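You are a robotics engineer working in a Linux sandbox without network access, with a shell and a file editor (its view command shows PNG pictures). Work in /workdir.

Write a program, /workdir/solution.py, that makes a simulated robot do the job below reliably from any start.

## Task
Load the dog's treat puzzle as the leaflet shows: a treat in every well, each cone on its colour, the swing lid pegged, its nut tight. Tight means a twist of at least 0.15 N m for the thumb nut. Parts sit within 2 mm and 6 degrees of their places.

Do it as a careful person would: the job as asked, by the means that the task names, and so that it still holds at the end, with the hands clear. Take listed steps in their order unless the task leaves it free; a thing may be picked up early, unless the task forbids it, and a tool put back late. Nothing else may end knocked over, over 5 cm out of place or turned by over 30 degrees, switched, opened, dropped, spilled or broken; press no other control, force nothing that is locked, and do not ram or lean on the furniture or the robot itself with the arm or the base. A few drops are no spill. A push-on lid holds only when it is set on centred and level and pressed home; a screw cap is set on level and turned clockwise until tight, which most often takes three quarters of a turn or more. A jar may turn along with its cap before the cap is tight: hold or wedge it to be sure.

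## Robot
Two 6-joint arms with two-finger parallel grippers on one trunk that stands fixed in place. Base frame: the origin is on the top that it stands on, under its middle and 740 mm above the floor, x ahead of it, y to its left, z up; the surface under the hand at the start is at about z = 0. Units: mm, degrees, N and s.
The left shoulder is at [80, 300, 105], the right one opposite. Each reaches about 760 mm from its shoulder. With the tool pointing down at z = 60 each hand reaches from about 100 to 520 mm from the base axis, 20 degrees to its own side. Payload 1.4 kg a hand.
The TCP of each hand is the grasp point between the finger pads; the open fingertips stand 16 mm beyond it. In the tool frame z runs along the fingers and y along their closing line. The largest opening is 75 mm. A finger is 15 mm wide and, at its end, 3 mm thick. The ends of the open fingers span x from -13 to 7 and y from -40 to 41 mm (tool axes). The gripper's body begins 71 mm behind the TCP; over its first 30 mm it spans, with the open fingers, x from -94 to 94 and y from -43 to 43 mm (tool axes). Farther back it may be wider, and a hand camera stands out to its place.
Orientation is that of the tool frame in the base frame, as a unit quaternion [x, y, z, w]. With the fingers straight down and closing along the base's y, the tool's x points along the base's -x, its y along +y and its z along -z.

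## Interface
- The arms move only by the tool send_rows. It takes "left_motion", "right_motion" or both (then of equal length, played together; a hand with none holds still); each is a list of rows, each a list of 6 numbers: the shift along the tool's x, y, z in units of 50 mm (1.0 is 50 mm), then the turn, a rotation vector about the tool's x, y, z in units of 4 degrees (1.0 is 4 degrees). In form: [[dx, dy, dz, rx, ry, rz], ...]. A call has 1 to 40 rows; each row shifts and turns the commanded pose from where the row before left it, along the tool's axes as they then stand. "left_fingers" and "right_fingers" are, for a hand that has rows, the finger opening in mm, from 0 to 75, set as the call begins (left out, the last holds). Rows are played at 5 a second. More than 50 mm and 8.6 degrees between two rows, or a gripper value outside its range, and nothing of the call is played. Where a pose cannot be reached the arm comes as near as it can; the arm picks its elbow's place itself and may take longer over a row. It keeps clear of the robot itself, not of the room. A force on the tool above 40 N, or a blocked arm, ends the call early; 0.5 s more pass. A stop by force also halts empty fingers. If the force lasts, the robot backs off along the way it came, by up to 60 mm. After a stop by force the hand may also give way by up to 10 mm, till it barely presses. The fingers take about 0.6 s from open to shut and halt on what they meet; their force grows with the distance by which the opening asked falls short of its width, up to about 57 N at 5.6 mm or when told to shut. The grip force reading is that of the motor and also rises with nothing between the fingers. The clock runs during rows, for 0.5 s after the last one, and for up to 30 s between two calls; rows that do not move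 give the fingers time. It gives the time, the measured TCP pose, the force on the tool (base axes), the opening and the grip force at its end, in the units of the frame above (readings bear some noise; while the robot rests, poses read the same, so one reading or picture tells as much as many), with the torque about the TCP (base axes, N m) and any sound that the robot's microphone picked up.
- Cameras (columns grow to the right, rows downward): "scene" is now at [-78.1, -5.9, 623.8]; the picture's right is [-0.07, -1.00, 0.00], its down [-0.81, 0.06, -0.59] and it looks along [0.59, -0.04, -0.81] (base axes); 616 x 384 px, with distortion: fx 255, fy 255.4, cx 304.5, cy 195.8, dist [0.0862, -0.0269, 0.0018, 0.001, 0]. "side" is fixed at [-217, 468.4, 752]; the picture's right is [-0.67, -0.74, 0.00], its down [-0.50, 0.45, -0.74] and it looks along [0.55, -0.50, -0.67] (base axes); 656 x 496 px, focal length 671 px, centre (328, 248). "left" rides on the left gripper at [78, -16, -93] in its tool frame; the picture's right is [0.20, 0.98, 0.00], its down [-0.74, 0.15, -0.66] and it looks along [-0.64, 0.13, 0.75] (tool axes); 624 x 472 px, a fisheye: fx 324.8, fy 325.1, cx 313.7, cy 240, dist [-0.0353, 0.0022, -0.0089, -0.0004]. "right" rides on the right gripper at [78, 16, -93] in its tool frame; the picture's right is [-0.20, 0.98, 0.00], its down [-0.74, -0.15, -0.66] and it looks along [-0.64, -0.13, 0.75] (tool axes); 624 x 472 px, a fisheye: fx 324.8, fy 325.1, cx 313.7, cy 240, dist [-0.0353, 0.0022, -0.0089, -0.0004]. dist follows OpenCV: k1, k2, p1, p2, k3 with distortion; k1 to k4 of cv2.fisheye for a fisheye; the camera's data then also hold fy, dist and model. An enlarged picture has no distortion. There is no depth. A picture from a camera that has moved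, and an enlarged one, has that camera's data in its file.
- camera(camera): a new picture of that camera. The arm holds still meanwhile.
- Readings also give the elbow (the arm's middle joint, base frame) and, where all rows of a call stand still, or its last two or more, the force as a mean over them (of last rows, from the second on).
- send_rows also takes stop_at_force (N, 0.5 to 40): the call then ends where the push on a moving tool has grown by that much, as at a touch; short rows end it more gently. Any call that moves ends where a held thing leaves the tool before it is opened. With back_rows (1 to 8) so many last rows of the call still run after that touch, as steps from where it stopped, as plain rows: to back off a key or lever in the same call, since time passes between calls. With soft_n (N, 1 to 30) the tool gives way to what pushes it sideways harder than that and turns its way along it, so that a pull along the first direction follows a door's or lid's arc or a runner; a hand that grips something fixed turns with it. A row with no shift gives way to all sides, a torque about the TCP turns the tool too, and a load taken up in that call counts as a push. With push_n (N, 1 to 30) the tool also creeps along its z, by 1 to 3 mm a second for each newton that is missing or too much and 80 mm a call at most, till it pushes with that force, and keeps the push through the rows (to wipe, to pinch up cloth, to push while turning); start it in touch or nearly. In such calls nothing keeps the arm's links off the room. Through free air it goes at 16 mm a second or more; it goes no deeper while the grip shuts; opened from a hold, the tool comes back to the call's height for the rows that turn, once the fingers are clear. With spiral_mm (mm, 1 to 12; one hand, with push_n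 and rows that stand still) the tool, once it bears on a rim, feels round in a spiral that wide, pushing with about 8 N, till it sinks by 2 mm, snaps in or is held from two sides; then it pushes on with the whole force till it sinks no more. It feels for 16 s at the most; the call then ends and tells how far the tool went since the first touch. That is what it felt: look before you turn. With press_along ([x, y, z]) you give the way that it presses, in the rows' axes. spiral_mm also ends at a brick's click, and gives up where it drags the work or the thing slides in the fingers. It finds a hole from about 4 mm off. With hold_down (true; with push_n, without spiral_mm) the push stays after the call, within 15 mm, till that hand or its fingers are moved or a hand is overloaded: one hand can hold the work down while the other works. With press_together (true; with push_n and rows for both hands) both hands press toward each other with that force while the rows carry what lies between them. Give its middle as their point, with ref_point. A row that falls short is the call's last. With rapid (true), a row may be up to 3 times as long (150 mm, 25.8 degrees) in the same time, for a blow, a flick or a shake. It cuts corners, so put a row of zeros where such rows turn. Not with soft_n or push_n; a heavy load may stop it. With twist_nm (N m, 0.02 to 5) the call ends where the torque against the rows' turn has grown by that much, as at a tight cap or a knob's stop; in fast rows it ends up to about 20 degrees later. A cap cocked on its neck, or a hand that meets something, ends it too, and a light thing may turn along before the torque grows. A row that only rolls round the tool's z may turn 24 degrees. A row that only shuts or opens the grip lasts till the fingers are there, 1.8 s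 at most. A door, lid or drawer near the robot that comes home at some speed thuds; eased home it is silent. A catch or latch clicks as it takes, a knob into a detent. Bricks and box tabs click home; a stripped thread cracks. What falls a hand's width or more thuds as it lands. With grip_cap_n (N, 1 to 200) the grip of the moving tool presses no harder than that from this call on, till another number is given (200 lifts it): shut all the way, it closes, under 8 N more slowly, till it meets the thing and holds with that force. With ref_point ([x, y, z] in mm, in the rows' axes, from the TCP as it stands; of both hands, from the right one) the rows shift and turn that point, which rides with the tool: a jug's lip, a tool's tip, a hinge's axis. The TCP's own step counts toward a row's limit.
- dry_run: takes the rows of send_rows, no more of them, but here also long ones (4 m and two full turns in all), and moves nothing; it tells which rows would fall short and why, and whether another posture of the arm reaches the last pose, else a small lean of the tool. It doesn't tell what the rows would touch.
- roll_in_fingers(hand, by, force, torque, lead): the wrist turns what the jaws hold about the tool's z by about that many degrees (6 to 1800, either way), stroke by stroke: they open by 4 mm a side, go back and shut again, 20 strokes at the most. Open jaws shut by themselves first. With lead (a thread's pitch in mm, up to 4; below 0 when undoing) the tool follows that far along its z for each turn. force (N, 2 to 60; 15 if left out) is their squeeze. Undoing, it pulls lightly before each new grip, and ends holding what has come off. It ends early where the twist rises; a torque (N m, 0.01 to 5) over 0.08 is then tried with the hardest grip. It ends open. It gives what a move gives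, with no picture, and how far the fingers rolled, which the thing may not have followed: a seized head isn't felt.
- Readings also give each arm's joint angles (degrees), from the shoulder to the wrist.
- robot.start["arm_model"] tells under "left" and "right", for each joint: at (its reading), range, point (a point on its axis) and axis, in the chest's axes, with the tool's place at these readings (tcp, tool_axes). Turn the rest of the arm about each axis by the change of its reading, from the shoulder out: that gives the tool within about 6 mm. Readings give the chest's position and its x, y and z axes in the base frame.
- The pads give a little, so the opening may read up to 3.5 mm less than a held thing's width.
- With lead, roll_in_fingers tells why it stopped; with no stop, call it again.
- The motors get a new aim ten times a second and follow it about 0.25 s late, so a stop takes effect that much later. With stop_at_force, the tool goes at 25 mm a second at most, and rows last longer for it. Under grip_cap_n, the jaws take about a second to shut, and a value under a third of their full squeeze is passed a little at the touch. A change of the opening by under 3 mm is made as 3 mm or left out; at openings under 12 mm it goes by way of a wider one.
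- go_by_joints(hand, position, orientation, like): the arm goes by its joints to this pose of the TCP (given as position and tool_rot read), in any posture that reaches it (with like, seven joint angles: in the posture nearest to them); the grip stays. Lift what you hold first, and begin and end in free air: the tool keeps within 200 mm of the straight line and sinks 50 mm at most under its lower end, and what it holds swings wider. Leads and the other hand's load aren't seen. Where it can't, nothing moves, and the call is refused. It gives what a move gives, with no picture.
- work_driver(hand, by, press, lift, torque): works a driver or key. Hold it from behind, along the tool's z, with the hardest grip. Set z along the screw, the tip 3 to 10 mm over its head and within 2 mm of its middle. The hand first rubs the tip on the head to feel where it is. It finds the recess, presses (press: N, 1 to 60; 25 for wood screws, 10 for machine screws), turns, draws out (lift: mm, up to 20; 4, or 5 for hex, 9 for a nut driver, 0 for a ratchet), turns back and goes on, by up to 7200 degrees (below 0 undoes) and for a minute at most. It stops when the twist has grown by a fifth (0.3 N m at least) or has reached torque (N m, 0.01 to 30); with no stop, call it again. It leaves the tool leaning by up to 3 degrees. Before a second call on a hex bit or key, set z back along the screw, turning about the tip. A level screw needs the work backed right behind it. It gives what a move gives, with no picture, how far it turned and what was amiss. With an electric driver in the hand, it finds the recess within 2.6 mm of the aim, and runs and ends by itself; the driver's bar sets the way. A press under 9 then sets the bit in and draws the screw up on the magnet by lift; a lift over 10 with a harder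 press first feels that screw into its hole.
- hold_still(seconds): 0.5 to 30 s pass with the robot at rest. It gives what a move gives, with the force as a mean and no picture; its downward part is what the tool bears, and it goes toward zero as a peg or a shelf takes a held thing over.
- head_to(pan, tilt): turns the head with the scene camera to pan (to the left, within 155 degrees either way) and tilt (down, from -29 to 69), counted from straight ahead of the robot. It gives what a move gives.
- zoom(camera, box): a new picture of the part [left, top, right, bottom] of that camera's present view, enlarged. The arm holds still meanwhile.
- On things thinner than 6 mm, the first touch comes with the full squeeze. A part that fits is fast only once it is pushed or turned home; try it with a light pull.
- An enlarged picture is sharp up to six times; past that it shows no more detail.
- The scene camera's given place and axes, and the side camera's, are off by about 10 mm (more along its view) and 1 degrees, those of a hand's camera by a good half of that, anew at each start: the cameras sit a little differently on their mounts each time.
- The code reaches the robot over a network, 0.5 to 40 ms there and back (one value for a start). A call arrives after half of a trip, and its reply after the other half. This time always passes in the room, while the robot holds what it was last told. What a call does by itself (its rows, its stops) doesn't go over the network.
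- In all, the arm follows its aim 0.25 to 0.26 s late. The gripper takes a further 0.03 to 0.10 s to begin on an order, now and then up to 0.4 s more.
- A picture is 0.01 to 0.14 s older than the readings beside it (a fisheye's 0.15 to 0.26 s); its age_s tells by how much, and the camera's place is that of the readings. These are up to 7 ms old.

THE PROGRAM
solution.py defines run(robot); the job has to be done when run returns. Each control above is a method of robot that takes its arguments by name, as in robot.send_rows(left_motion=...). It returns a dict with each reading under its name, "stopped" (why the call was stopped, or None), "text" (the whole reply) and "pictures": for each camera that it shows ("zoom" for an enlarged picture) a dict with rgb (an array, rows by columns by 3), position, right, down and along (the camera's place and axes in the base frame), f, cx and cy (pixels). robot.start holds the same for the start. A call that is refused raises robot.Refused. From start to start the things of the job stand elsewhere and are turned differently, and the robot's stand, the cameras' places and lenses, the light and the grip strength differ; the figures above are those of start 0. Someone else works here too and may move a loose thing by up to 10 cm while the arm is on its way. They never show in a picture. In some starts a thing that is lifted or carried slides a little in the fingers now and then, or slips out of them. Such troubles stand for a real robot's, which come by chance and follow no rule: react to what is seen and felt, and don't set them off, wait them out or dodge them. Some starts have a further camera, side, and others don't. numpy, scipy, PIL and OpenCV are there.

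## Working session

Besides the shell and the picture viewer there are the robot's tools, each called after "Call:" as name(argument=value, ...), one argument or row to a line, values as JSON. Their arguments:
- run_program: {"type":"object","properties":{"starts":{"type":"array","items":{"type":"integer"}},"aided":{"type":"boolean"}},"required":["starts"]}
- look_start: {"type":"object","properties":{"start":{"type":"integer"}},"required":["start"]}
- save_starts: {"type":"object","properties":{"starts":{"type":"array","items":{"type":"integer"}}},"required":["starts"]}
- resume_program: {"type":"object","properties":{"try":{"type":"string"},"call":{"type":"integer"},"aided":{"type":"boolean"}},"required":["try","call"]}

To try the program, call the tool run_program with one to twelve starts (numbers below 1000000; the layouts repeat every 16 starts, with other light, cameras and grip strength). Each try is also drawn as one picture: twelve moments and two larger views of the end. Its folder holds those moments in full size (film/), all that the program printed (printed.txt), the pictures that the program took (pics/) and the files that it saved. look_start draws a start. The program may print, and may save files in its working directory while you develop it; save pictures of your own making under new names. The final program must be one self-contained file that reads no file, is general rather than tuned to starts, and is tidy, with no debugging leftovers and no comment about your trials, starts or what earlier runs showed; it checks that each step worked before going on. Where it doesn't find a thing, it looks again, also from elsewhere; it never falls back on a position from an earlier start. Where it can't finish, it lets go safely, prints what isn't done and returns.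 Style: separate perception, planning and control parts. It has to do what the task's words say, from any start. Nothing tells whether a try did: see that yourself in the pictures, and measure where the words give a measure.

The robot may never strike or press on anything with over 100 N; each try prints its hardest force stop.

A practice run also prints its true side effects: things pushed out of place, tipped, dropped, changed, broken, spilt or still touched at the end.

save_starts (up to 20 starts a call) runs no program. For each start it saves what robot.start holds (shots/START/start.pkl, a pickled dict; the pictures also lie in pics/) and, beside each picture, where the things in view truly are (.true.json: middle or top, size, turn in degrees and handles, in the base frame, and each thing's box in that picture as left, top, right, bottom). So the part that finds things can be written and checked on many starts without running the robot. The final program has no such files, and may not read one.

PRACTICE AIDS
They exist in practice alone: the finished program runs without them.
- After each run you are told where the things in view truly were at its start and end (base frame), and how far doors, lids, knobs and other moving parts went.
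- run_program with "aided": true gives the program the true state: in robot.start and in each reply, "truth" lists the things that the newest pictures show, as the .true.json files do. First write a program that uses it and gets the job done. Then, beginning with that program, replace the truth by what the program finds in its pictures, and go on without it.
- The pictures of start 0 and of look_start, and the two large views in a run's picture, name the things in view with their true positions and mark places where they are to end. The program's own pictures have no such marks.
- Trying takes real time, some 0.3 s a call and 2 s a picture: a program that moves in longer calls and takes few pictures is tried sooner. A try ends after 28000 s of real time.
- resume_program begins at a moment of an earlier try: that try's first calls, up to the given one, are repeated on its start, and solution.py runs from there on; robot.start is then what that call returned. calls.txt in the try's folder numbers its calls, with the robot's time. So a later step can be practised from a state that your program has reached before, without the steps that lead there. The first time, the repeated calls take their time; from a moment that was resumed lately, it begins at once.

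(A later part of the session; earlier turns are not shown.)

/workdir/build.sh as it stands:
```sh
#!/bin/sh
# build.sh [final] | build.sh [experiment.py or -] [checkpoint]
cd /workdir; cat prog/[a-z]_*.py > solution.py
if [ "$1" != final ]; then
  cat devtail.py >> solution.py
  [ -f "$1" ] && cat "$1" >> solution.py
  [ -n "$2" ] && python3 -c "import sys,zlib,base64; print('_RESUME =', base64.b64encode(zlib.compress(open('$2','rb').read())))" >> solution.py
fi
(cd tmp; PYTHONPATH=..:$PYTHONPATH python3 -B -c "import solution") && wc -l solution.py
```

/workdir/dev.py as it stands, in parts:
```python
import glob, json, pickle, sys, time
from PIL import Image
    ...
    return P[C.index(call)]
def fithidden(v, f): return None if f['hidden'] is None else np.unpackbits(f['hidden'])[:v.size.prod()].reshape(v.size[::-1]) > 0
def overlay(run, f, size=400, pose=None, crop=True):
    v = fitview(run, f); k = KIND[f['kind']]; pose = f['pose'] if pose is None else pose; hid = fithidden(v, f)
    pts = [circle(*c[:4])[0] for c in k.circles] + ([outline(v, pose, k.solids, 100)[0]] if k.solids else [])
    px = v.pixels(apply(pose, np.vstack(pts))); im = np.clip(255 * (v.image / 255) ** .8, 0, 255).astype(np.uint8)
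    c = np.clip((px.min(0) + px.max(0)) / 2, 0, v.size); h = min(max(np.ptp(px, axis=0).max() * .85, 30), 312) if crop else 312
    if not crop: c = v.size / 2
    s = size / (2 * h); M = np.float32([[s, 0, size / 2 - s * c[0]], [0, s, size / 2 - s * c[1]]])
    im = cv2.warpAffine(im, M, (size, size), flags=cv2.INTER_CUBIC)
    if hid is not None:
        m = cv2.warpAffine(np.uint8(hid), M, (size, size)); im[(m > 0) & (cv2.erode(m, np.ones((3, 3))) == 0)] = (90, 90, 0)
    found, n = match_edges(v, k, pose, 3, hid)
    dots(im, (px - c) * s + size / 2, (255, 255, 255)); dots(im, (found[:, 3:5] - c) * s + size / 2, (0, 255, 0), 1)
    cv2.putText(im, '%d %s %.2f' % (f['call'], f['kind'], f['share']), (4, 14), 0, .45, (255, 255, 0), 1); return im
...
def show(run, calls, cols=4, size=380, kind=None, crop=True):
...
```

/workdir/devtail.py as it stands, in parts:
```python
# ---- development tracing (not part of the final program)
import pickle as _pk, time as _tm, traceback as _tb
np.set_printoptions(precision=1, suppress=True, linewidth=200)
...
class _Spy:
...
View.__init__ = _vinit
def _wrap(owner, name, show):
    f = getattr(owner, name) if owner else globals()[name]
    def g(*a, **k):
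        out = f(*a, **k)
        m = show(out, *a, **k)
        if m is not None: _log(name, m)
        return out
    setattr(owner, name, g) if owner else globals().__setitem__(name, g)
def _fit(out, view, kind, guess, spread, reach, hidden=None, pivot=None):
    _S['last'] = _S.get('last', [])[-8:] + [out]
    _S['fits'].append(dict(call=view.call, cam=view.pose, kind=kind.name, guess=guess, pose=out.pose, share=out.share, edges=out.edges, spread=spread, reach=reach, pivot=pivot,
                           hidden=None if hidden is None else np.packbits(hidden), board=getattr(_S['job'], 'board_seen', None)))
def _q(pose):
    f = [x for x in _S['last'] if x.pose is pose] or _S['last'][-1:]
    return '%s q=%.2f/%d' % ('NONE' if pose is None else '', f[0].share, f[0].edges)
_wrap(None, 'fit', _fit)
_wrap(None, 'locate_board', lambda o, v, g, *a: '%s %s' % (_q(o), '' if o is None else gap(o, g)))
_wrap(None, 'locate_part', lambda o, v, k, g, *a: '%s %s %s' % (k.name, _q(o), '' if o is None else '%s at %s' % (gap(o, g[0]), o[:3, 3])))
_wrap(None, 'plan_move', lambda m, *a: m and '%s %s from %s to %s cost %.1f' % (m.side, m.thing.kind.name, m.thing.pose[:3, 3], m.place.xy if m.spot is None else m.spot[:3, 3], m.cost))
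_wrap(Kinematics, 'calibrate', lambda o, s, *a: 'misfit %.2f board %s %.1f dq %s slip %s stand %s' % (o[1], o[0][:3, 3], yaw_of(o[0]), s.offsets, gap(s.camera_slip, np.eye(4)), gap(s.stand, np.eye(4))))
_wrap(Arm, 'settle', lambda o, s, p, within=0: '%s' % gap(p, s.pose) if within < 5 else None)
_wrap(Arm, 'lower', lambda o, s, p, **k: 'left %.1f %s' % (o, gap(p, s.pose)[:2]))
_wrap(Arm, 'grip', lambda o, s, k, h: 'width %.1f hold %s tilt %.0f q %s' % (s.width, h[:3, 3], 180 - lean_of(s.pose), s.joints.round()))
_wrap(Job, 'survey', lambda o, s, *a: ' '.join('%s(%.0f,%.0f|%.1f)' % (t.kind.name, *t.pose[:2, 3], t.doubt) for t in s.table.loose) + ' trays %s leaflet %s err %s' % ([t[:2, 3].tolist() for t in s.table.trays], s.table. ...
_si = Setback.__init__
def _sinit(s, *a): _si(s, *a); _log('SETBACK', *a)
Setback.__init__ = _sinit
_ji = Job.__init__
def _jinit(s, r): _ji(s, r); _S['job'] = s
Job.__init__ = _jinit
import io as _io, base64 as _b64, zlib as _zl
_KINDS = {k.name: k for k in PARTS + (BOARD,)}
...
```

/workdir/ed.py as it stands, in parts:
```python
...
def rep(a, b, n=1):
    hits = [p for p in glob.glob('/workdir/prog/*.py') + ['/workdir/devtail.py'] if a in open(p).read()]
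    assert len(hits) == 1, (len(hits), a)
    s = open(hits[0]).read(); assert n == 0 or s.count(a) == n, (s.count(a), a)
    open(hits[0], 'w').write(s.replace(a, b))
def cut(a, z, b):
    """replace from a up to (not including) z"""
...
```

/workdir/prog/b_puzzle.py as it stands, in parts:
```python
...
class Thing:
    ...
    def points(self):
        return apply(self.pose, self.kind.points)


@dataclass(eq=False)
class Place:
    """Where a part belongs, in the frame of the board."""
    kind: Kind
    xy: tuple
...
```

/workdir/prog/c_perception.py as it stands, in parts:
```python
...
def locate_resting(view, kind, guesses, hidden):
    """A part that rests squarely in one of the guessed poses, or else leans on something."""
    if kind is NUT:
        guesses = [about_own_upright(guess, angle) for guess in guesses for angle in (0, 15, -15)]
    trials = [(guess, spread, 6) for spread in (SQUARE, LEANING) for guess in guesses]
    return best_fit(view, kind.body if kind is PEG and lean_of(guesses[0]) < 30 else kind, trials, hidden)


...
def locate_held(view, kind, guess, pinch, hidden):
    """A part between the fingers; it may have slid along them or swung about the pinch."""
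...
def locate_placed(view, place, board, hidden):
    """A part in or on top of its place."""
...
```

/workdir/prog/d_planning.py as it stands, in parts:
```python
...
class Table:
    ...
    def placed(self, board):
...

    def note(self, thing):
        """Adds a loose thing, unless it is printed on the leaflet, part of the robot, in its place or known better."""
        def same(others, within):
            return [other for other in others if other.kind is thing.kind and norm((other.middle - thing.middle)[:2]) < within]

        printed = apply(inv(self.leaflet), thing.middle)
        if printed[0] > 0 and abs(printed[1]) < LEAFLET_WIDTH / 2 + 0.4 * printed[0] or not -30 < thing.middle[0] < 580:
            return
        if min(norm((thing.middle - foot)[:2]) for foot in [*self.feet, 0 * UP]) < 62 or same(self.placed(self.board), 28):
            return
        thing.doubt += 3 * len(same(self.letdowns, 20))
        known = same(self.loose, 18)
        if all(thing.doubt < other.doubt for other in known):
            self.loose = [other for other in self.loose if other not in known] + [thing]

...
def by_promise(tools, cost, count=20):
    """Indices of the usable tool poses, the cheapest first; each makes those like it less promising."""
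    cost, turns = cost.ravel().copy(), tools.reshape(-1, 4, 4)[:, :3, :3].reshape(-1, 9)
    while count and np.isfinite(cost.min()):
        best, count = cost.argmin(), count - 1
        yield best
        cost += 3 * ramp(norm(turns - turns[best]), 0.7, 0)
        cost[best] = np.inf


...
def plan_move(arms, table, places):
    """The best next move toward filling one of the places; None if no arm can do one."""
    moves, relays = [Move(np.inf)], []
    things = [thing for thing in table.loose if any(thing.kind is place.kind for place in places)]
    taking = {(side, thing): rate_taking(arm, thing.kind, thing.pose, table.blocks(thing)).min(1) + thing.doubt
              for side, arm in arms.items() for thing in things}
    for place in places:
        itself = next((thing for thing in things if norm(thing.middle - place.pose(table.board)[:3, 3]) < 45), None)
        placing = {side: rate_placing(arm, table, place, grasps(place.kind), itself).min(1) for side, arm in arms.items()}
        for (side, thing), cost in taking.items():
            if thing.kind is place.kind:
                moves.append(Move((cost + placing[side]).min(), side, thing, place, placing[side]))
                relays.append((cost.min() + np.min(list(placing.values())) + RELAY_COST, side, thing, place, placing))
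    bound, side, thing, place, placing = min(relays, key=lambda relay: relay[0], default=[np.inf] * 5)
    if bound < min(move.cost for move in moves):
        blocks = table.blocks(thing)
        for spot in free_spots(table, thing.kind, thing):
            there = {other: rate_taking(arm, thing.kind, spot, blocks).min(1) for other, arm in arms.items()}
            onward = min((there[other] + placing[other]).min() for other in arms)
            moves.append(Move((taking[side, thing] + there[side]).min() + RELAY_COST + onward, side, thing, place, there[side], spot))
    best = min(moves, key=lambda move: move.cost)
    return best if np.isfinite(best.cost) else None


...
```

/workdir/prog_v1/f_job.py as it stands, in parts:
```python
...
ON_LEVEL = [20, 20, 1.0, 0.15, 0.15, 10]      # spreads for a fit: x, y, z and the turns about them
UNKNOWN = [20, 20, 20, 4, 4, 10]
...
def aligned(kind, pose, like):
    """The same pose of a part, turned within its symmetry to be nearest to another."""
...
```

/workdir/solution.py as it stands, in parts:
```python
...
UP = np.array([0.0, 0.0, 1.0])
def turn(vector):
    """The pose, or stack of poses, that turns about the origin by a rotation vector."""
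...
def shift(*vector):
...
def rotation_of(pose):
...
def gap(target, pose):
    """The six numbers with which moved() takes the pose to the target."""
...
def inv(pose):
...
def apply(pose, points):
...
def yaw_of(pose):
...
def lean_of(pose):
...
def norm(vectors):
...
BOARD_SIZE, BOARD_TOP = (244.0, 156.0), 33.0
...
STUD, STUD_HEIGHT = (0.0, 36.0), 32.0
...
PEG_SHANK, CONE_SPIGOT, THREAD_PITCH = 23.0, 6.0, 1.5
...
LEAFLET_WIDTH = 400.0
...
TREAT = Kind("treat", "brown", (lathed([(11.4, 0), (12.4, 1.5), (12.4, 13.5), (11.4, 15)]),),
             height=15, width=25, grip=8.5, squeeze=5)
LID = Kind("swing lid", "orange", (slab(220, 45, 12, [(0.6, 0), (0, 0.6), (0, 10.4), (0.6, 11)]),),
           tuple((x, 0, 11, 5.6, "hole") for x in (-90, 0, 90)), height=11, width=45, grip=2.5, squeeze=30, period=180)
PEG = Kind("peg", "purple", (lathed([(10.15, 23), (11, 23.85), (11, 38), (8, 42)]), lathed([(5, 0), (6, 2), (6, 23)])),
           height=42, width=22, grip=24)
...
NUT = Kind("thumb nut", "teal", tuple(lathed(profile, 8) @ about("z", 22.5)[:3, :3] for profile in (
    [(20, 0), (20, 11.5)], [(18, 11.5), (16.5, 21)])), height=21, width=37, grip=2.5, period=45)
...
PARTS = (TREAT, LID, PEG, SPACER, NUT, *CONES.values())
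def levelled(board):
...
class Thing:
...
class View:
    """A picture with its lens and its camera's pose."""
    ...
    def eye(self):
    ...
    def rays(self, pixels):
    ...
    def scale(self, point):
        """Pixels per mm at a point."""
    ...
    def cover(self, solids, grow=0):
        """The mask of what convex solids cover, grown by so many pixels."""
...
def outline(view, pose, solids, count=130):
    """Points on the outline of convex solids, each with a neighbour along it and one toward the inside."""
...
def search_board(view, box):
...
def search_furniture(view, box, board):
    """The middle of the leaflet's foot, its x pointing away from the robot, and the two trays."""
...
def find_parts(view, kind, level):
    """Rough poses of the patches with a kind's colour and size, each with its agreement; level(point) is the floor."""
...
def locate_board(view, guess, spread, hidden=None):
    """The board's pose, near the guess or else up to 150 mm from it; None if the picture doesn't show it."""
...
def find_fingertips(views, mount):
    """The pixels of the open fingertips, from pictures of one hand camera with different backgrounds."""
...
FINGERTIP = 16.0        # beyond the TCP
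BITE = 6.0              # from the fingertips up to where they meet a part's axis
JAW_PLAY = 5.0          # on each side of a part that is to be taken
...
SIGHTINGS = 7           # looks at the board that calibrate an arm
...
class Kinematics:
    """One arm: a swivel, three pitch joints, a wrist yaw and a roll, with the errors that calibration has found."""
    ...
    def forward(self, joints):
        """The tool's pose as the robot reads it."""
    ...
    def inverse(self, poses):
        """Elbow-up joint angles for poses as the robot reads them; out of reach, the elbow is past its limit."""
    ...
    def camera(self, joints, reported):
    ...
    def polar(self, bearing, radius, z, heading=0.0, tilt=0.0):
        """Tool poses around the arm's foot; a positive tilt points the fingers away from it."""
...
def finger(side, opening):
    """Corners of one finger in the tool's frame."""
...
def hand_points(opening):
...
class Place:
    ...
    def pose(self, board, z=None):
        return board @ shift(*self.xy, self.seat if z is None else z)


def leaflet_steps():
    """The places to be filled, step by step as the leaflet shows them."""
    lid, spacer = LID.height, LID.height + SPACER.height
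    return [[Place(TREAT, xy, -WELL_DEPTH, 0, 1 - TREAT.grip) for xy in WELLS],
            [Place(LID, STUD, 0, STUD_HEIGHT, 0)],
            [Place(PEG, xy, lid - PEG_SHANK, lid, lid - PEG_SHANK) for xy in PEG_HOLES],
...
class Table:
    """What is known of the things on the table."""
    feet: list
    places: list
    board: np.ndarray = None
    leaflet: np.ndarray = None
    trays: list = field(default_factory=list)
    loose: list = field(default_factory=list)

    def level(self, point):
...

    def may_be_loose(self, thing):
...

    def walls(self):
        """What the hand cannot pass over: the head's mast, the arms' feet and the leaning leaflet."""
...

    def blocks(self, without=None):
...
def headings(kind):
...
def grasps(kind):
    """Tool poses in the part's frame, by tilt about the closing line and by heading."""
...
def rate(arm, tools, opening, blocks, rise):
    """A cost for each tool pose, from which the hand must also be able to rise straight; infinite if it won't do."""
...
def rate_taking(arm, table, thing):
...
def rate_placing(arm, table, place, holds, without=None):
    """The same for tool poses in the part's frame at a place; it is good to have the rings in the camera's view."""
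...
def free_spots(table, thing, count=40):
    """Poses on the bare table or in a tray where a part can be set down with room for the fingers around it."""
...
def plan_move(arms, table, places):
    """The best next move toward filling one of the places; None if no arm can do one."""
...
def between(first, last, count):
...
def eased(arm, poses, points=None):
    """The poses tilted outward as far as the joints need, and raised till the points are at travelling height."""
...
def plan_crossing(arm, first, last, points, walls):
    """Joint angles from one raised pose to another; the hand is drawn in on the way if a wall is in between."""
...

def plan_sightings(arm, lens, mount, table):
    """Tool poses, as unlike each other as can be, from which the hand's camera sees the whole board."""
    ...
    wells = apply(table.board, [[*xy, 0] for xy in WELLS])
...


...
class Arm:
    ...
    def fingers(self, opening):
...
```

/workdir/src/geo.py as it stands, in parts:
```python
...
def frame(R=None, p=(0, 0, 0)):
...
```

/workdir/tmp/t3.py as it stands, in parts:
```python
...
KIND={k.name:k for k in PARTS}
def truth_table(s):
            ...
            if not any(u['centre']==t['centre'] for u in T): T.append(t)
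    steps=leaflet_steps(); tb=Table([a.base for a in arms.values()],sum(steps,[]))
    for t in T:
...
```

```bash
cd /workdir && cat > prog/e_control.py <<'E'
# ======================================================================================================================
# Control
# ======================================================================================================================

DITHER = np.outer((-1) ** np.arange(12) * np.linspace(1, 0, 12, endpoint=False), [0.7, 0.6, -0.8, 1.0, 1.5, 1.5])
FRICTION_LAG = np.array([0.2, 0.3, 0.15, 0.3, 0.35, 0.3])
MOST_TRIM = 1.5         # by which a joint's command may differ from its aim
HELD_UP = 3.5           # by which the tool trails its aim when it has met something
PARK_BEARING = 75.0


class Setback(Exception):
    """A step did not go as expected; the table has to be looked at again."""


def box_around(pixels, size, spare):
    low, high = pixels.min(0) - spare, pixels.max(0) + spare
    middle, half = np.clip((low + high) / 2, 0, size), np.maximum((high - low) / 2, 55)
    return [int(edge) for edge in np.r_[np.maximum(middle - half, 0), np.minimum(middle + half, size)]]


class Arm:
    """Moves one arm to true poses. Its joints sag and stick, so every aim is checked against the readings."""

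    def __init__(self, robot, side, table):
        self.robot, self.side, self.table = robot, side, table
        self.model = Kinematics(robot.start, side)
        self._note(robot.start)
        self.lens = View(robot.start["pictures"][side])
        self.mount = inv(self.reading) @ self.lens.pose
        self.command, self.trim = self.joints, np.zeros(6)
        self.held, self.hold = None, None       # the kind in the fingers, and its pose in the tool's frame
        self.parked = None

    def _note(self, reply):
        rotation = Rotation.from_quat(reply[self.side + "_tool_rot"]).as_rotvec(degrees=True)
        self.reading = shift(reply[self.side + "_position"]) @ turn(rotation)
        self.joints = self.model.inverse(self.reading)
        self.width = reply[self.side + "_gripper_width"]

    @property
    def pose(self):
        return self.model.pose(self.joints)

    @property
    def points(self):
        load = [] if self.held is None else [apply(self.hold, self.held.points[::4])]
        return np.vstack([hand_points(self.width), *load])

    # --------------------------------------------------------------------------------------------------------- moving

    def _rows(self, path):
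        poses = self.model.forward(np.vstack([self.command, path]))
        steps = inv(poses[:-1]) @ poses[1:]
        return np.c_[steps[:, :3, 3] / 50, rotation_of(steps) / 4]

    def _send(self, rows, opening=None, **options):
        if opening is not None:
            options[self.side + "_fingers"] = float(np.clip(opening, 0, 75))
        reply = self.robot.send_rows(**{self.side + "_motion": rows.tolist()}, **options)
        self.parked = None
        self._note(reply)
        return reply

    def play(self, path, **options):
        """Commands the joint angles, one to a row."""
        for start in range(0, len(path), 40):
            part = path[start:start + 40]
            reply = self._send(self._rows(part), **options)
            self.command = part[-1]
            if reply["stopped"] or "out of reach" in reply["text"]:
                self.command = self.joints
                raise Setback(f"the {self.side} arm was stopped: {reply['stopped'] or 'out of reach'}")

    def follow(self, joints, step=28.0, **options):
        """Passes through the joint angles in rows of at most step mm, and comes to rest."""
        way = np.vstack([self.command, joints + self.trim])
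        rows = self._rows(way[1:])
        run = np.r_[0, np.cumsum(np.maximum(norm(rows[:, :3]) * 50 / step, norm(rows[:, 3:]) * 4 / 6) + 1e-6)]
        at = np.linspace(0, run[-1], int(run[-1]) + 2)[1:]
        self.play(np.array([np.interp(np.r_[at, at[-1]], run, column) for column in way.T]).T, **options)

    def line(self, pose, step=12.0):
        """Goes straight to the pose, leading each joint by as much as its friction holds it back."""
        first = self.model.pose(self.command - self.trim)
        joints = self.model.joints(between(first, pose, 2 + int(norm(gap(pose, first)[:3]) / 10)))
        self.follow(joints + FRICTION_LAG * np.clip((joints - self.joints) / 0.6, -1, 1), step)

    def settle(self, pose, within):
        """Comes to rest at the pose. A fading dither shakes the joints out of their friction."""
        aim = self.model.joints(pose)
        if norm(gap(pose, self.pose)[:3]) > 6:
            self.line(pose)
        for gain in (0.9, 0.6, 0.5, 0.4):
            self.play(aim + self.trim + np.vstack([DITHER, np.zeros((2, 6))]))
            self.trim = np.clip(self.trim + gain * (aim - self.joints), -MOST_TRIM, MOST_TRIM)
            if norm(gap(pose, self.pose)[:3] * [1, 1, 0.5]) < within:
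                break

    def lower(self, pose, stage=9.0, free_to=0.0):
        """Goes straight down to the pose in stages, and gives up where it is held up. Returns the height left.

        It steers against drift as long as it is in free air, which ends at free_to above the pose."""
        height, steer = self.pose[2, 3] - pose[2, 3], np.zeros(3)
        for z in np.linspace(height, 0, 2 + int(abs(height) / stage))[1:]:
            self.line(shift(steer + z * UP) @ pose, step=5.0)
            miss = gap(shift(z * UP) @ pose, self.pose)[:3]
            if miss[2] < -HELD_UP:
                break
            if z >= free_to:
                steer = np.clip(steer + miss * [0.8, 0.8, 0], -1.5, 1.5)
        return self.pose[2, 3] - pose[2, 3]

    def rise(self, straight=0.0):
        """Goes up by so much without turning, and on to travelling height."""
        if straight:
            self.line(eased(self.model, shift(straight * UP) @ self.pose[None])[0], step=7.0)
        top = eased(self.model, self.pose[None], self.points)[0]
        if top[2, 3] > self.pose[2, 3] + 3:
            self.follow(self._slope(self.pose, top))

    def _slope(self, first, last):
        return self.model.joints(eased(self.model, between(first, last, 6)))

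    def _route(self, pose):
        ends = eased(self.model, np.array([self.pose, pose]), self.points)
        return plan_crossing(self.model, *ends, self.points, self.table.walls())

    def cross(self, pose, **options):
        """Goes at travelling height to the pose, or to above it."""
        self.rise()
        self.follow(self._route(pose), **options)
        if abs(self.command - self.trim - self.joints).max() > MOST_TRIM:
            self.command = self.joints + self.trim

    def hover(self, pose, within):
        """Crosses to the pose, comes down to it and settles there."""
        self.cross(pose)
        self.follow(self._slope(self.pose, pose), step=16.0)
        self.settle(eased(self.model, pose[None])[0], within)

    def choose(self, tools, cost, purpose):
        """The index of the most promising tool pose to which the robot's own body leaves a way."""
        for index in by_promise(tools, cost):
            route = self._route(tools[index])
            way = np.vstack([route[::-1 - len(route) // 30][::-1], self._slope(self.model.pose(route[-1]), tools[index])])
            if "fall short" not in self.robot.dry_run(**{self.side + "_motion": self._rows(way + self.trim).tolist()})["text"]:
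                return index
        raise Setback(f"the {self.side} arm has no way to {purpose}")

    def park(self, bearing=PARK_BEARING):
        if self.parked != bearing:
            self.cross(self.model.polar(bearing * np.sign(self.model.base[1]), 240, 195.0, tilt=10.0))
            self.parked = bearing

    # -------------------------------------------------------------------------------------------------------- fingers

    def set_fingers(self, opening, rows=3, **options):
        self.play(np.tile(self.command, (rows, 1)), opening=opening, **options)

    def grip(self, kind, hold):
        self.set_fingers(0, rows=6, grip_cap_n=kind.squeeze)
        self.held, self.hold = kind, hold
        if not self.holding():
            self.let_go(JAW_PLAY)
            raise Setback(f"the fingers did not close on the {kind.name}")

    def holding(self):
        return self.held is not None and -6 < self.width - self.held.width < 4.5

    def let_go(self, play):
        kind, self.held = self.held, None
        self.set_fingers(max(self.width, kind.width) + 2 * play, grip_cap_n=200)

    def feel_in(self, radius):
        """Presses down and searches in a spiral for the way in."""
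        self._send(np.zeros((3, 6)), push_n=6, spiral_mm=radius, press_along=(-UP @ self.pose[:3, :3]).tolist())
        self.command = self.joints + self.trim

    def screw(self, angle, torque):
        reply = self.robot.roll_in_fingers(hand=self.side, by=angle, force=25, torque=torque, lead=THREAD_PITCH)
        self._note(reply)
        self.held, self.command = None, self.joints + self.trim
        return reply

    # --------------------------------------------------------------------------------------------------------- camera

    def raw_look(self):
        return View(self.robot.camera(camera=self.side)["pictures"][self.side])

    def look(self, points=None):
        """A picture with its true pose; enlarged, if points are given that it is to show."""
        if points is None:
            view = self.raw_look()
        else:
            pixels = self.lens.pixels(apply(self.lens.pose @ inv(self.pose @ self.mount @ self.model.camera_slip), points))
            view = View(self.robot.zoom(camera=self.side, box=box_around(pixels, self.lens.size, 25))["pictures"]["zoom"])
        creep = view.eye - (self.reading @ self.mount)[:3, 3]
        self.reading = shift(creep) @ self.reading
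        self.joints = self.model.inverse(self.reading)
        view.pose = self.model.camera(self.joints, view.pose)
        return view

    def hidden(self, view, load=True):
        """The mask of what the fingers, and what they hold, cover in a picture."""
        solids = [apply(self.pose, finger(side, self.width)[part]) for side in (-1, 1) for part in (slice(18), slice(12, None))]
        if load and self.held is not None:
            solids += [apply(self.pose @ self.hold, solid) for solid in self.held.solids]
        return view.cover(solids, grow=round(0.8 * view.scale(self.pose[:3, 3])))


class Body:
    """The two arms, of which one works at a time, and the head."""

    def __init__(self, robot, table):
        self.robot = robot
        self.arms = {side: Arm(robot, side, table) for side in ("left", "right")}
        self.models = {side: arm.model for side, arm in self.arms.items()}
        self.head_lens, self.head_error = None, np.eye(4)

    def use(self, side):
        """That arm, with the other one out of its way."""
        for other, arm in self.arms.items():
            if other != side and arm.parked != PARK_BEARING:
                arm.park()
        return self.arms[side]

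    def nearest_arm(self, point):
        return self.use(min(self.models, key=lambda side: norm(self.models[side].base - point)))

    def park(self, bearing=PARK_BEARING):
        for arm in sorted(self.arms.values(), key=lambda arm: arm.parked is not None):
            arm.park(bearing)

    def face_table(self):
        self.robot.head_to(pan=0, tilt=62)

    def look(self, points=None):
        """A picture of the head's camera; enlarged, if points are given that it is to show."""
        if points is None:
            view = self.head_lens = View(self.robot.camera(camera="scene")["pictures"]["scene"])
        else:
            box = box_around(self.head_lens.pixels(points), self.head_lens.size, 0)
            view = View(self.robot.zoom(camera="scene", box=box)["pictures"]["zoom"])
        view.pose = self.head_error @ view.pose
        return view


E
cat > prog/f_lookout.py <<'E'
# ======================================================================================================================
# Looking: where perception and control together keep the map of the table up to date
# ======================================================================================================================

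TABLE_BOX = (-60, 760, -640, 660)
BOARD_BOX = (40, 600, -400, 450)
TILES = [[[x, y, 0] for x in xs for y in ys] for xs in ((-30, 300), (220, 560)) for ys in ((-620, -130), (-240, 260), (150, 640))]


class Lookout:
    def __init__(self, body, table):
        self.body, self.table = body, table

    def get_bearings(self, first_view):
        """Brings both arms and the head's camera into one frame, by way of the board."""
        body, table = self.body, self.table
        table.feet = [model.base for model in body.models.values()]
        table.board = search_board(first_view, BOARD_BOX)
        table.leaflet, table.trays = search_furniture(first_view, TABLE_BOX, table.board)
        body.face_table()
        seen = self.board_from_head()
        for _ in range(4):
            boards = [self.calibrate(body.use(side)) for side in body.arms]
            before, seen = seen, self.board_from_head()
            if norm(gap(seen, before)[[0, 1, 5]]) < 6:
                break
        else:
            raise Setback("the board does not stay still")
        table.board = between(*boards, 2)[0]
        for model, board in zip(body.models.values(), boards):
            model.stand = table.board @ inv(board) @ model.stand
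        body.head_error = table.board @ inv(seen)
        table.leaflet, table.trays = search_furniture(body.look(), TABLE_BOX, table.board)

    def calibrate(self, arm):
        """Finds the errors of an arm and its camera from its latest looks at the board, once these agree."""
        table, sightings, views, poses = self.table, [], [], []
        for _ in range(4 * SIGHTINGS):
            poses = poses or list(plan_sightings(arm.model, arm.lens, arm.mount, table))
            pose = eased(arm.model, poses.pop()[None], arm.points)[0]
            arm.cross(pose, opening=75)
            arm.settle(pose, within=10)
            view = arm.raw_look()
            views.append(view)
            seen = locate_board(view, table.board, UNKNOWN)
            if seen is None:
                continue
            if norm(gap(seen, table.board)[:2]) > 45:
                poses, sightings = [], []
            table.board = levelled(seen)
            sightings.append((arm.model.inverse(view.pose @ inv(arm.mount)), view.pose, inv(view.pose) @ seen))
            if len(sightings) >= SIGHTINGS:
                tip_rays = view.rays(find_fingertips(views, arm.mount)) @ view.pose[:3, :3]
                board, misfit = arm.model.calibrate(sightings[-SIGHTINGS:], tip_rays)
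                if misfit < 2:
                    return board
        raise Setback(f"the {arm.side} camera could not be calibrated on the board")

    # ------------------------------------------------------------------------------------------------ the whole table

    def board_from_head(self):
        self.body.park()
        for _ in range(3):
            rough = search_board(self.body.look(), BOARD_BOX)
            view = self.body.look(apply(rough, [[x, y, 0] for x in (-150, 150) for y in (-105, 105)]))
            seen = locate_board(view, rough, UNKNOWN, cargo=self.table.cargo())
            if seen is not None:
                return seen
        raise Setback("the board is not in sight")

    def survey(self):
        """Maps the loose things anew."""
        self.table.board, self.table.loose = levelled(self.board_from_head()), []
        for tile in TILES:
            self.take_stock(self.body.look(tile))

    def search(self):
        """Looks for what the survey has missed: with the arms elsewhere, and with the hands' cameras."""
        self.body.park(15.0)
        for tile in TILES:
            self.take_stock(self.body.look(tile))
        for side in self.body.arms:
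            arm = self.body.use(side)
            for bearing in range(-60, 121, 45):
                arm.cross(arm.model.polar(bearing * np.sign(arm.model.base[1]), 230, 170.0, tilt=-12.0), opening=75)
                self.take_stock(arm.look())

    def take_stock(self, view):
        for kind in PARTS:
            for readings in find_parts(view, kind, self.table.level):
                agreement, pose = readings[0]
                self.table.note(Thing(kind, pose, 12 * max(0.0, 0.75 - agreement)))

    # ---------------------------------------------------------------------------------------------- from close at hand

    def see_board(self, arm):
        """A picture of the hand's camera and the board's pose in it."""
        view = arm.look()
        board = locate_board(view, self.table.board, ON_LEVEL, arm.hidden(view), self.table.cargo())
        if board is None:
            raise Setback("the board is not where it was")
        self.table.board = levelled(board)
        return view, board

    def find_thing(self, arm, thing):
        """Makes out how a thing lies that the map has only roughly."""
        view, kind = arm.look(), thing.kind
        guesses = [(0.6, thing.pose)]
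        for readings in find_parts(view, kind, self.table.level):
            if norm((Thing(kind, readings[0][1]).middle - thing.middle)[:2]) < 22:
                guesses += [reading for lean in kind.rests
                            for reading in [r for r in readings if abs(lean_of(r[1]) - lean) < 1][:2]]
        guesses = [pose for _, pose in sorted(guesses, key=lambda reading: -reading[0])]
        self._update(thing, locate_resting(view, kind, guesses, arm.hidden(view)), 25)

    def see_thing(self, arm, thing):
        """Measures the pose of a thing that lies just under the hand."""
        view = arm.look(None if thing.kind is LID else thing.points)
        self._update(thing, locate_resting(view, thing.kind, [thing.pose], arm.hidden(view)), 8)

    @staticmethod
    def _update(thing, pose, within):
        if pose is None or norm((Thing(thing.kind, pose).middle - thing.middle)[:2]) > within:
            raise Setback(f"the {thing.kind.name} is not where it was seen")
        thing.pose = aligned(thing.kind, pose, thing.pose)

    def see_load(self, arm):
        """Measures how the part lies in the fingers."""
        kind = arm.held
        if not arm.holding():
            raise Setback(f"the {kind.name} has slipped out of the fingers")
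        view = arm.look(None if kind is LID else apply(arm.pose @ arm.hold, kind.points))
        expected = arm.pose @ arm.hold
        pose = locate_held(view, kind, expected, arm.pose @ shift(0, 0, FINGERTIP - BITE), arm.hidden(view, load=False))
        if pose is None:
            raise Setback(f"the {kind.name} cannot be made out in the fingers")
        arm.hold = inv(arm.pose) @ aligned(kind, pose, expected)

    def see_place(self, arm, place):
        """The pose of a place at the level of the board, and how far its mouth is off that: the lid may be swung aside."""
        view, board = self.see_board(arm)
        lid = next(other for other in self.table.places if other.kind is LID)
        pose = locate_placed(view, lid, board, arm.hidden(view)) if place.kind is PEG else None
        if pose is None:
            return place.pose(board, 0), np.zeros(3)
        swung = aligned(LID, pose, board) @ inv(lid.pose(board)) @ board
        return place.pose(board, 0), gap(place.pose(swung), place.pose(board))[:3] * [1, 1, 0]

    def inspect(self, arm, place):
        """Whether the place, which the hand is above, holds its part as it should."""
        view, board = self.see_board(arm)
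        kind, home = place.kind, place.pose(board)
        if kind is not LID:
            view = arm.look(apply(home, np.vstack([kind.body.points, kind.body.points + 12 * UP])))
        pose = locate_placed(view, place, board, arm.hidden(view))
        return pose is not None and place.holds(aligned(kind, pose, home), board)


E
cat > prog/g_job.py <<'E'
# ======================================================================================================================
# The job
# ======================================================================================================================

HOVER = 4.5         # of a part over its place while the camera centres it
OVERSHOOT = 1.5     # by which the aim lies under a part's seat
TIGHT = 0.3         # N m
SETBACKS = 8        # in a row, after which a step is given up


class Job:
    def __init__(self, robot):
        self.robot = robot
        self.steps = leaflet_steps()
        self.table = Table(sum(self.steps, []))
        self.body = Body(robot, self.table)
        self.lookout = Lookout(self.body, self.table)

    # --------------------------------------------------------------------------------------------------------- taking

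    def choose_grasp(self, arm, move):
        """The tool's pose in the frame of the thing."""
        thing, options = move.thing, grasps(move.thing.kind)
        cost = rate_taking(arm.model, thing.kind, thing.pose, self.table.blocks(thing)) + move.onward[:, None]
        return options[arm.choose(thing.pose @ options, cost, f"take the {thing.kind.name}")]

    def take(self, arm, move):
        """Takes the thing; False if it turns out to lie otherwise than the move was planned for."""
        thing, kind, lean = move.thing, move.thing.kind, lean_of(move.thing.pose)
        self.table.letdowns.append(thing)
        arm.cross(thing.pose @ self.choose_grasp(arm, move), opening=kind.width + 2 * JAW_PLAY)
        self.lookout.find_thing(arm, thing)
        if abs(lean_of(thing.pose) - lean) > 30:
            return False
        grasp = self.choose_grasp(arm, move)
        tips = apply(thing.pose @ grasp, [0, 0, FINGERTIP])
        arm.hover(shift(0, 0, thing.points[:, 2].max() - tips[2] + 10) @ thing.pose @ grasp, within=2)
        self.lookout.see_thing(arm, thing)
        if arm.lower(thing.pose @ grasp, stage=12) > HELD_UP:
            raise Setback(f"the fingers met something beside the {kind.name}")
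        hold = inv(arm.pose) @ thing.pose
        hold[1, 3] = -hold[1, 2] * kind.waist
        arm.grip(kind, hold)
        self.table.remove(thing)
        arm.rise(straight=40 if self.table.level(thing.middle) == BOARD_TOP else 22)
        return True

    # -------------------------------------------------------------------------------------------------------- placing

    def choose_heading(self, arm, place):
        turns = headings(place.kind)
        cost = rate_placing(arm.model, self.table, place, turns @ inv(arm.hold))
        tools = place.pose(self.table.board, place.release) @ turns @ inv(arm.hold)
        return turns[arm.choose(tools, cost, f"bring the {place.kind.name} to its place")]

    def bring(self, arm, place):
        """Carries the load to just over the mouth of its place.

        Returns the tool's pose with the load at the level of the board, and how far the mouth is off that."""
        for _ in range(3):
            heading, board, hold = self.choose_heading(arm, place), self.table.board, arm.hold
            arm.cross(place.pose(board, place.entry) @ heading @ inv(hold))
            self.lookout.see_load(arm)
            target, aside = self.lookout.see_place(arm, place)
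            if norm(gap(self.table.board, board)) < 10 and norm(gap(arm.hold, hold)) < 6:
                break
        for attempt in range(4):
            aim = shift(aside + (place.entry + HOVER) * UP) @ target @ heading @ inv(arm.hold)
            if attempt == 0 or norm(gap(aim, arm.pose)[:3]) > 8:
                arm.hover(aim, within=1.5)
            else:
                near = norm(gap(aim, arm.pose)[:3]) < 2.5
                arm.settle(aim, within=0.6)
                if near:
                    break
            self.lookout.see_load(arm)
            target, aside = self.lookout.see_place(arm, place)
        return target @ heading @ inv(arm.hold), aside

    def insert(self, arm, place, tool, aside):
        """Lowers the load into its place, feeling for the way where it is held up."""
        depth = place.entry - place.release
        if norm(aside) > 1.2:
            if arm.lower(shift(aside + (place.entry - 7) * UP) @ tool, free_to=7) > HELD_UP:
                raise Setback("the peg missed the hole in the lid")
            arm.line(shift((place.entry - 7) * UP) @ tool, step=2.0)
        home = shift(0, 0, place.release - OVERSHOOT) @ tool
        left = arm.lower(home, free_to=depth + OVERSHOOT) - OVERSHOOT
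        for _ in range(2):
            if left > HELD_UP and place.kind is not TREAT:
                arm.feel_in(3)
                home = shift(*gap(arm.pose, home)[:2], 0) @ home
                left = arm.lower(home, free_to=np.inf) - OVERSHOOT
        if left > HELD_UP:
            raise Setback(f"the {place.kind.name} does not go into its place")

    def screw_on(self, arm, place, tool):
        arm.lower(shift(0, 0, place.entry - 4) @ tool, free_to=4)
        arm.screw(1800, TIGHT)

    def put(self, arm, place):
        kind = place.kind
        for tries_left in (2, 1, 0):
            try:
                tool, aside = self.bring(arm, place)
                if kind is NUT:
                    self.screw_on(arm, place, tool)
                else:
                    self.insert(arm, place, tool, aside)
                    arm.let_go(1.5 if kind is TREAT else 3.0)
                break
            except Setback:
                if not tries_left or not arm.holding():
                    raise
                self.withdraw(arm)
        self.withdraw(arm)
        place.filled = self.lookout.inspect(arm, place)
        if not place.filled:
            raise Setback(f"the {kind.name} does not sit in its place")

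    @staticmethod
    def withdraw(arm):
        """Goes straight up till the hand and its load are free of whatever they may be in or around."""
        arm.rise(straight=np.clip(BOARD_TOP + STUD_HEIGHT + 10 - apply(arm.pose, arm.points)[:, 2].min(), 0, 45))

    def set_down(self, arm, spots):
        """Sets the load down on the first of the spots that suits the arm."""
        kind = arm.held
        self.lookout.see_load(arm)
        tools = np.array(spots)[:, None] @ headings(kind) @ inv(arm.hold)
        cost = rate(arm.model, tools, kind.width + 2 * JAW_PLAY, self.table.blocks(), 22) + 0.02 * np.arange(len(spots))[:, None]
        tool = tools[arm.choose(tools, cost, f"set the {kind.name} down")]
        arm.hover(shift(0, 0, 14) @ tool, within=2)
        arm.lower(shift(0, 0, -OVERSHOOT) @ tool)
        self.table.loose.append(Thing(kind, arm.pose @ arm.hold))
        arm.let_go(3.0)
        self.withdraw(arm)

    # ------------------------------------------------------------------------------------------------------ the whole

    def advance(self, places):
        """Makes one move toward filling one of the places."""
        move = plan_move(self.body.models, self.table, places)
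        if move is None or self.table.distrust(move.thing) > 1.5:
            self.lookout.search()
            move = plan_move(self.body.models, self.table, places)
        if move is None:
            raise Setback(f"no {places[0].kind.name} is in sight and in reach")
        arm = self.body.use(move.side)
        if not self.take(arm, move):
            return
        if move.spot is None:
            self.put(arm, move.place)
        else:
            self.set_down(arm, [move.spot])

    def free_hands(self):
        for arm in self.body.arms.values():
            if arm.parked is None:
                arm.held = arm.held if arm.holding() else None
                self.withdraw(arm)
            if arm.held is not None:
                self.set_down(arm, free_spots(self.table, arm.held))

    def recover(self, places):
        """Empties the hands and looks at everything again. What is seen at one of the places may have fallen in."""
        self.free_hands()
        self.lookout.survey()
        for place in places:
            thing = self.table.thing_at(place)
            if thing is not None:
                arm = self.body.nearest_arm(thing.middle)
                arm.cross(plan_look(arm.model, thing.middle), opening=75)
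                place.filled = self.lookout.inspect(arm, place)
                if place.filled:
                    self.table.loose.remove(thing)

    def do_step(self, step):
        setbacks, troubled = 0, False
        while places := [place for place in step if not place.filled]:
            try:
                if troubled:
                    self.recover(places)
                else:
                    self.advance(places)
                troubled = False
            except Setback:
                setbacks, troubled = setbacks + 1, True
                if setbacks >= SETBACKS + len(step) - len(places):
                    raise

    def work(self):
        for step in self.steps:
            self.do_step(step)
        self.body.park()

    def run(self):
        self.lookout.get_bearings(View(self.robot.start["pictures"]["scene"]))
        self.lookout.survey()
        self.work()


def run(robot):
    Job(robot).run()
E
rm prog/f_job.py
python3 - <<'E'
from ed import *
rep('''    feet: list
    places: list
    board''','''    places: list
    feet: list = field(default_factory=list)        # of the arms
    board''')
cut('''    def note(self, thing):''','''    def walls(self):''','''    def cargo(self):
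        """The solids that stand on the board, in its frame."""
        return [apply(thing.pose, solid) for thing in self.placed(np.eye(4)) if thing.kind is not TREAT
                for solid in thing.kind.body.solids]

    def thing_at(self, place):
        return next(iter(Thing(place.kind, place.pose(self.board)).kin(self.loose, 26)), None)

    def note(self, thing):
        """Adds a loose thing, unless it is printed on the leaflet, part of the robot, in its place or known better."""
        printed = apply(inv(self.leaflet), thing.middle)
        if printed[0] > 0 and abs(printed[1]) < LEAFLET_WIDTH / 2 + 0.4 * printed[0] or not -30 < thing.middle[0] < 580:
            return
        if min(norm((thing.middle - foot)[:2]) for foot in [*self.feet, 0 * UP]) < 62 or thing.kin(self.placed(self.board), 26):
            return
        known = thing.kin(self.loose, 18)
        if all(thing.doubt < other.doubt for other in known):
            self.loose = [other for other in self.loose if other not in known] + [thing]

    def remove(self, thing):
        """Notes that a thing has been taken. A peg that stood upright leaves its socket behind."""
        self.loose.remove(thing)
        self.letdowns.remove(thing)
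        if thing.kind is PEG and lean_of(thing.pose) < 30:
            self.holders.append(thing.middle)

    def distrust(self, thing):
        return thing.doubt + len(thing.kin(self.letdowns, 20))

''')
rep('''.min(1) + thing.doubt
''','''.min(1) + table.distrust(thing)
''')
rep('''        itself = next((thing for thing in things if norm(thing.middle - place.pose(table.board)[:3, 3]) < 45), None)
''','''        itself = table.thing_at(place)
''')
rep('''        return apply(self.pose, self.kind.points)

''','''        return apply(self.pose, self.kind.points)

    def kin(self, others, within):
        """Those of the others that are of its kind and near it."""
        return [other for other in others if other.kind is self.kind and norm((other.middle - self.middle)[:2]) < within]

''')
rep('''        return board @ shift(*self.xy, self.seat if z is None else z)
''','''        return board @ shift(*self.xy, self.seat if z is None else z)

    def holds(self, pose, board):
        """Whether a part at this pose is home. A treat has room to lie anywhere in its well."""
        middle = shift(0, 0, self.kind.height / 2)
        miss = gap(pose @ middle, self.pose(board) @ middle)
        return norm(miss[:3]) < (8 if self.kind is TREAT else 2.5) and lean_of(pose) < 5 and (self.kind is not LID or abs(miss[5]) < 8)
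''')
rep('''    cost, turns = cost.ravel().copy(), tools.reshape(-1, 4, 4)[:, :3, :3].reshape(-1, 9)
    while count and np.isfinite(cost.min()):
        best, count = cost.argmin(), count - 1
        yield best
''','''    cost, turns = cost.copy(), tools[..., :3, :3].reshape(cost.shape + (9,))
    while count and np.isfinite(cost.min()):
        best, count = np.unravel_index(cost.argmin(), cost.shape), count - 1
        yield best
''')
rep('''def plan_sightings(''','''def plan_look(arm, point):
    """A tool pose from which the hand's camera looks steeply down on a point."""
    target = shift(point)
    return arm.polar(arm.bearing(target), max(200, norm((point - arm.base)[:2]) + 10), point[2] + 70, tilt=-8.0)


def plan_sightings(''')
rep('''(guess, spread, 6) for spread''','''(guess, spread, kind.width / 4) for spread''')
E
python3 - <<'E'
s=open('/workdir/devtail.py').read()
a=s.index("def _fit(out"); b=s.index("_si = Setback")
s=s[:a]+'''def _fit(out, view, kind, guess, spread, reach, hidden=None, pivot=None):
    _S['last'] = _S.get('last', [])[-30:] + [out]; _S['nfit'] = _S.get('nfit', 0) + 1
    _S['fits'].append(dict(call=view.call, cam=view.pose, kind=kind.name, nsolids=len(kind.solids), guess=guess, pose=out.pose, share=out.share, edges=out.edges, spread=spread, reach=reach, pivot=pivot,
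                           hidden=None if hidden is None else _zl.compress(np.packbits(hidden).tobytes())))
def _q(pose):
    n = _S.pop('nfit', 1); f = [x for x in _S['last'] if x.pose is pose] or [max(_S['last'][-n:], key=lambda x: x.merit)]
    return '%sq=%.2f/%d/%d' % ('NONE ' if pose is None else '', f[0].share, f[0].edges, n)
def _g(k, o, g): return '' if o is None else gap(aligned(k, o, g), g)
_wrap(None, 'fit', _fit)
_wrap(None, 'locate_board', lambda o, v, g, *a, **k: '%s %s' % (_q(o), '' if o is None else gap(o, g)))
_wrap(None, 'locate_resting', lambda o, v, k, g, *a: '%s %s %s at %s lean %s' % (k.name, _q(o), _g(k, o, g[0]), o is not None and o[:3, 3], o is not None and round(lean_of(o))))
_wrap(None, 'locate_held', lambda o, v, k, g, p, *a: '%s %s %s' % (k.name, _q(o), '' if o is None else _g(k, inv(p) @ o, inv(p) @ g)))
_wrap(None, 'locate_placed', lambda o, v, p, b, *a: '%s %s %s' % (p.kind.name, _q(o), '' if o is None else _g(p.kind, inv(b) @ o, p.pose(np.eye(4)))))
_wrap(None, 'plan_move', lambda m, *a: m and '==== %s %s from %s to %s cost %.1f' % (m.side, m.thing.kind.name, m.thing.pose[:3, 3], m.place.xy if m.spot is None else m.spot[:3, 3], m.cost))
_wrap(Kinematics, 'calibrate', lambda o, s, *a: 'misfit %.2f board %s %.1f dq %s slip %s stand %s' % (o[1], o[0][:3, 3], yaw_of(o[0]), s.offsets, gap(s.camera_slip, np.eye(4)), gap(s.stand, np.eye(4))))
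_wrap(Arm, 'settle', lambda o, s, p, within=0: '%s trim %s' % (gap(p, s.pose), s.trim) if within < 5 else None)
_wrap(Arm, 'lower', lambda o, s, p, **k: 'left %.1f %s' % (o, gap(p, s.pose)[:2]))
_wrap(Arm, 'grip', lambda o, s, k, h: 'width %.1f hold %s tilt %.0f q %s' % (s.width, h[:3, 3], 180 - lean_of(s.pose), s.joints.round()))
def _stock(o, s, *a): return ' '.join('%s(%.0f,%.0f|%.1f%s)' % (t.kind.name, *t.middle[:2], t.doubt, '' if lean_of(t.pose) < 5 else '|L%d' % lean_of(t.pose)) for t in s.table.loose)
_wrap(Lookout, 'survey', _stock); _wrap(Lookout, 'search', _stock)
_wrap(Lookout, 'inspect', lambda o, *a: str(o))
_wrap(Lookout, 'get_bearings', lambda o, s, *a: 'board %s %.1f trays %s leaflet %s err %s' % (s.table.board[:2, 3], yaw_of(s.table.board), [t[:2, 3].tolist() for t in s.table.trays], s.table.leaflet[:2, 3], gap(s.body.head_error, np.eye(4))))
'''+s[b:]
s=s.replace("import pickle as _pk,","import zlib as _zl, pickle as _pk,")
s=s.replace("_wrap(owner, name, show):\n    f = getattr(owner, name)","_wrap(owner, name, show):\n    f = getattr(owner, name)")
open('/workdir/devtail.py','w').write(s)
s=open('/workdir/dev.py').read()
s=s.replace("np.unpackbits(f['hidden'])","np.unpackbits(np.frombuffer(zlib.decompress(f['hidden']),np.uint8))").replace("import glob,","import zlib, glob,")
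s=s.replace("k = KIND[f['kind']]; pose","k = KIND[f['kind']]; k = replace(k, solids=k.solids[:f.get('nsolids', 9)]); pose").replace("outline(v, pose, k.solids, 100)","outline(v, pose, k.solids)")
open('/workdir/dev.py','w').write(s)
s=open('/workdir/tmp/t3.py').read()
s=s.replace("Table([a.base for a in arms.values()],sum(steps,[]))","Table(sum(steps,[]),[a.base for a in arms.values()])")
open('/workdir/tmp/t3.py','w').write(s)
E
./build.sh; python3 -m pyflakes solution.py 2>/dev/null | head
```

```text
1762 solution.py
```

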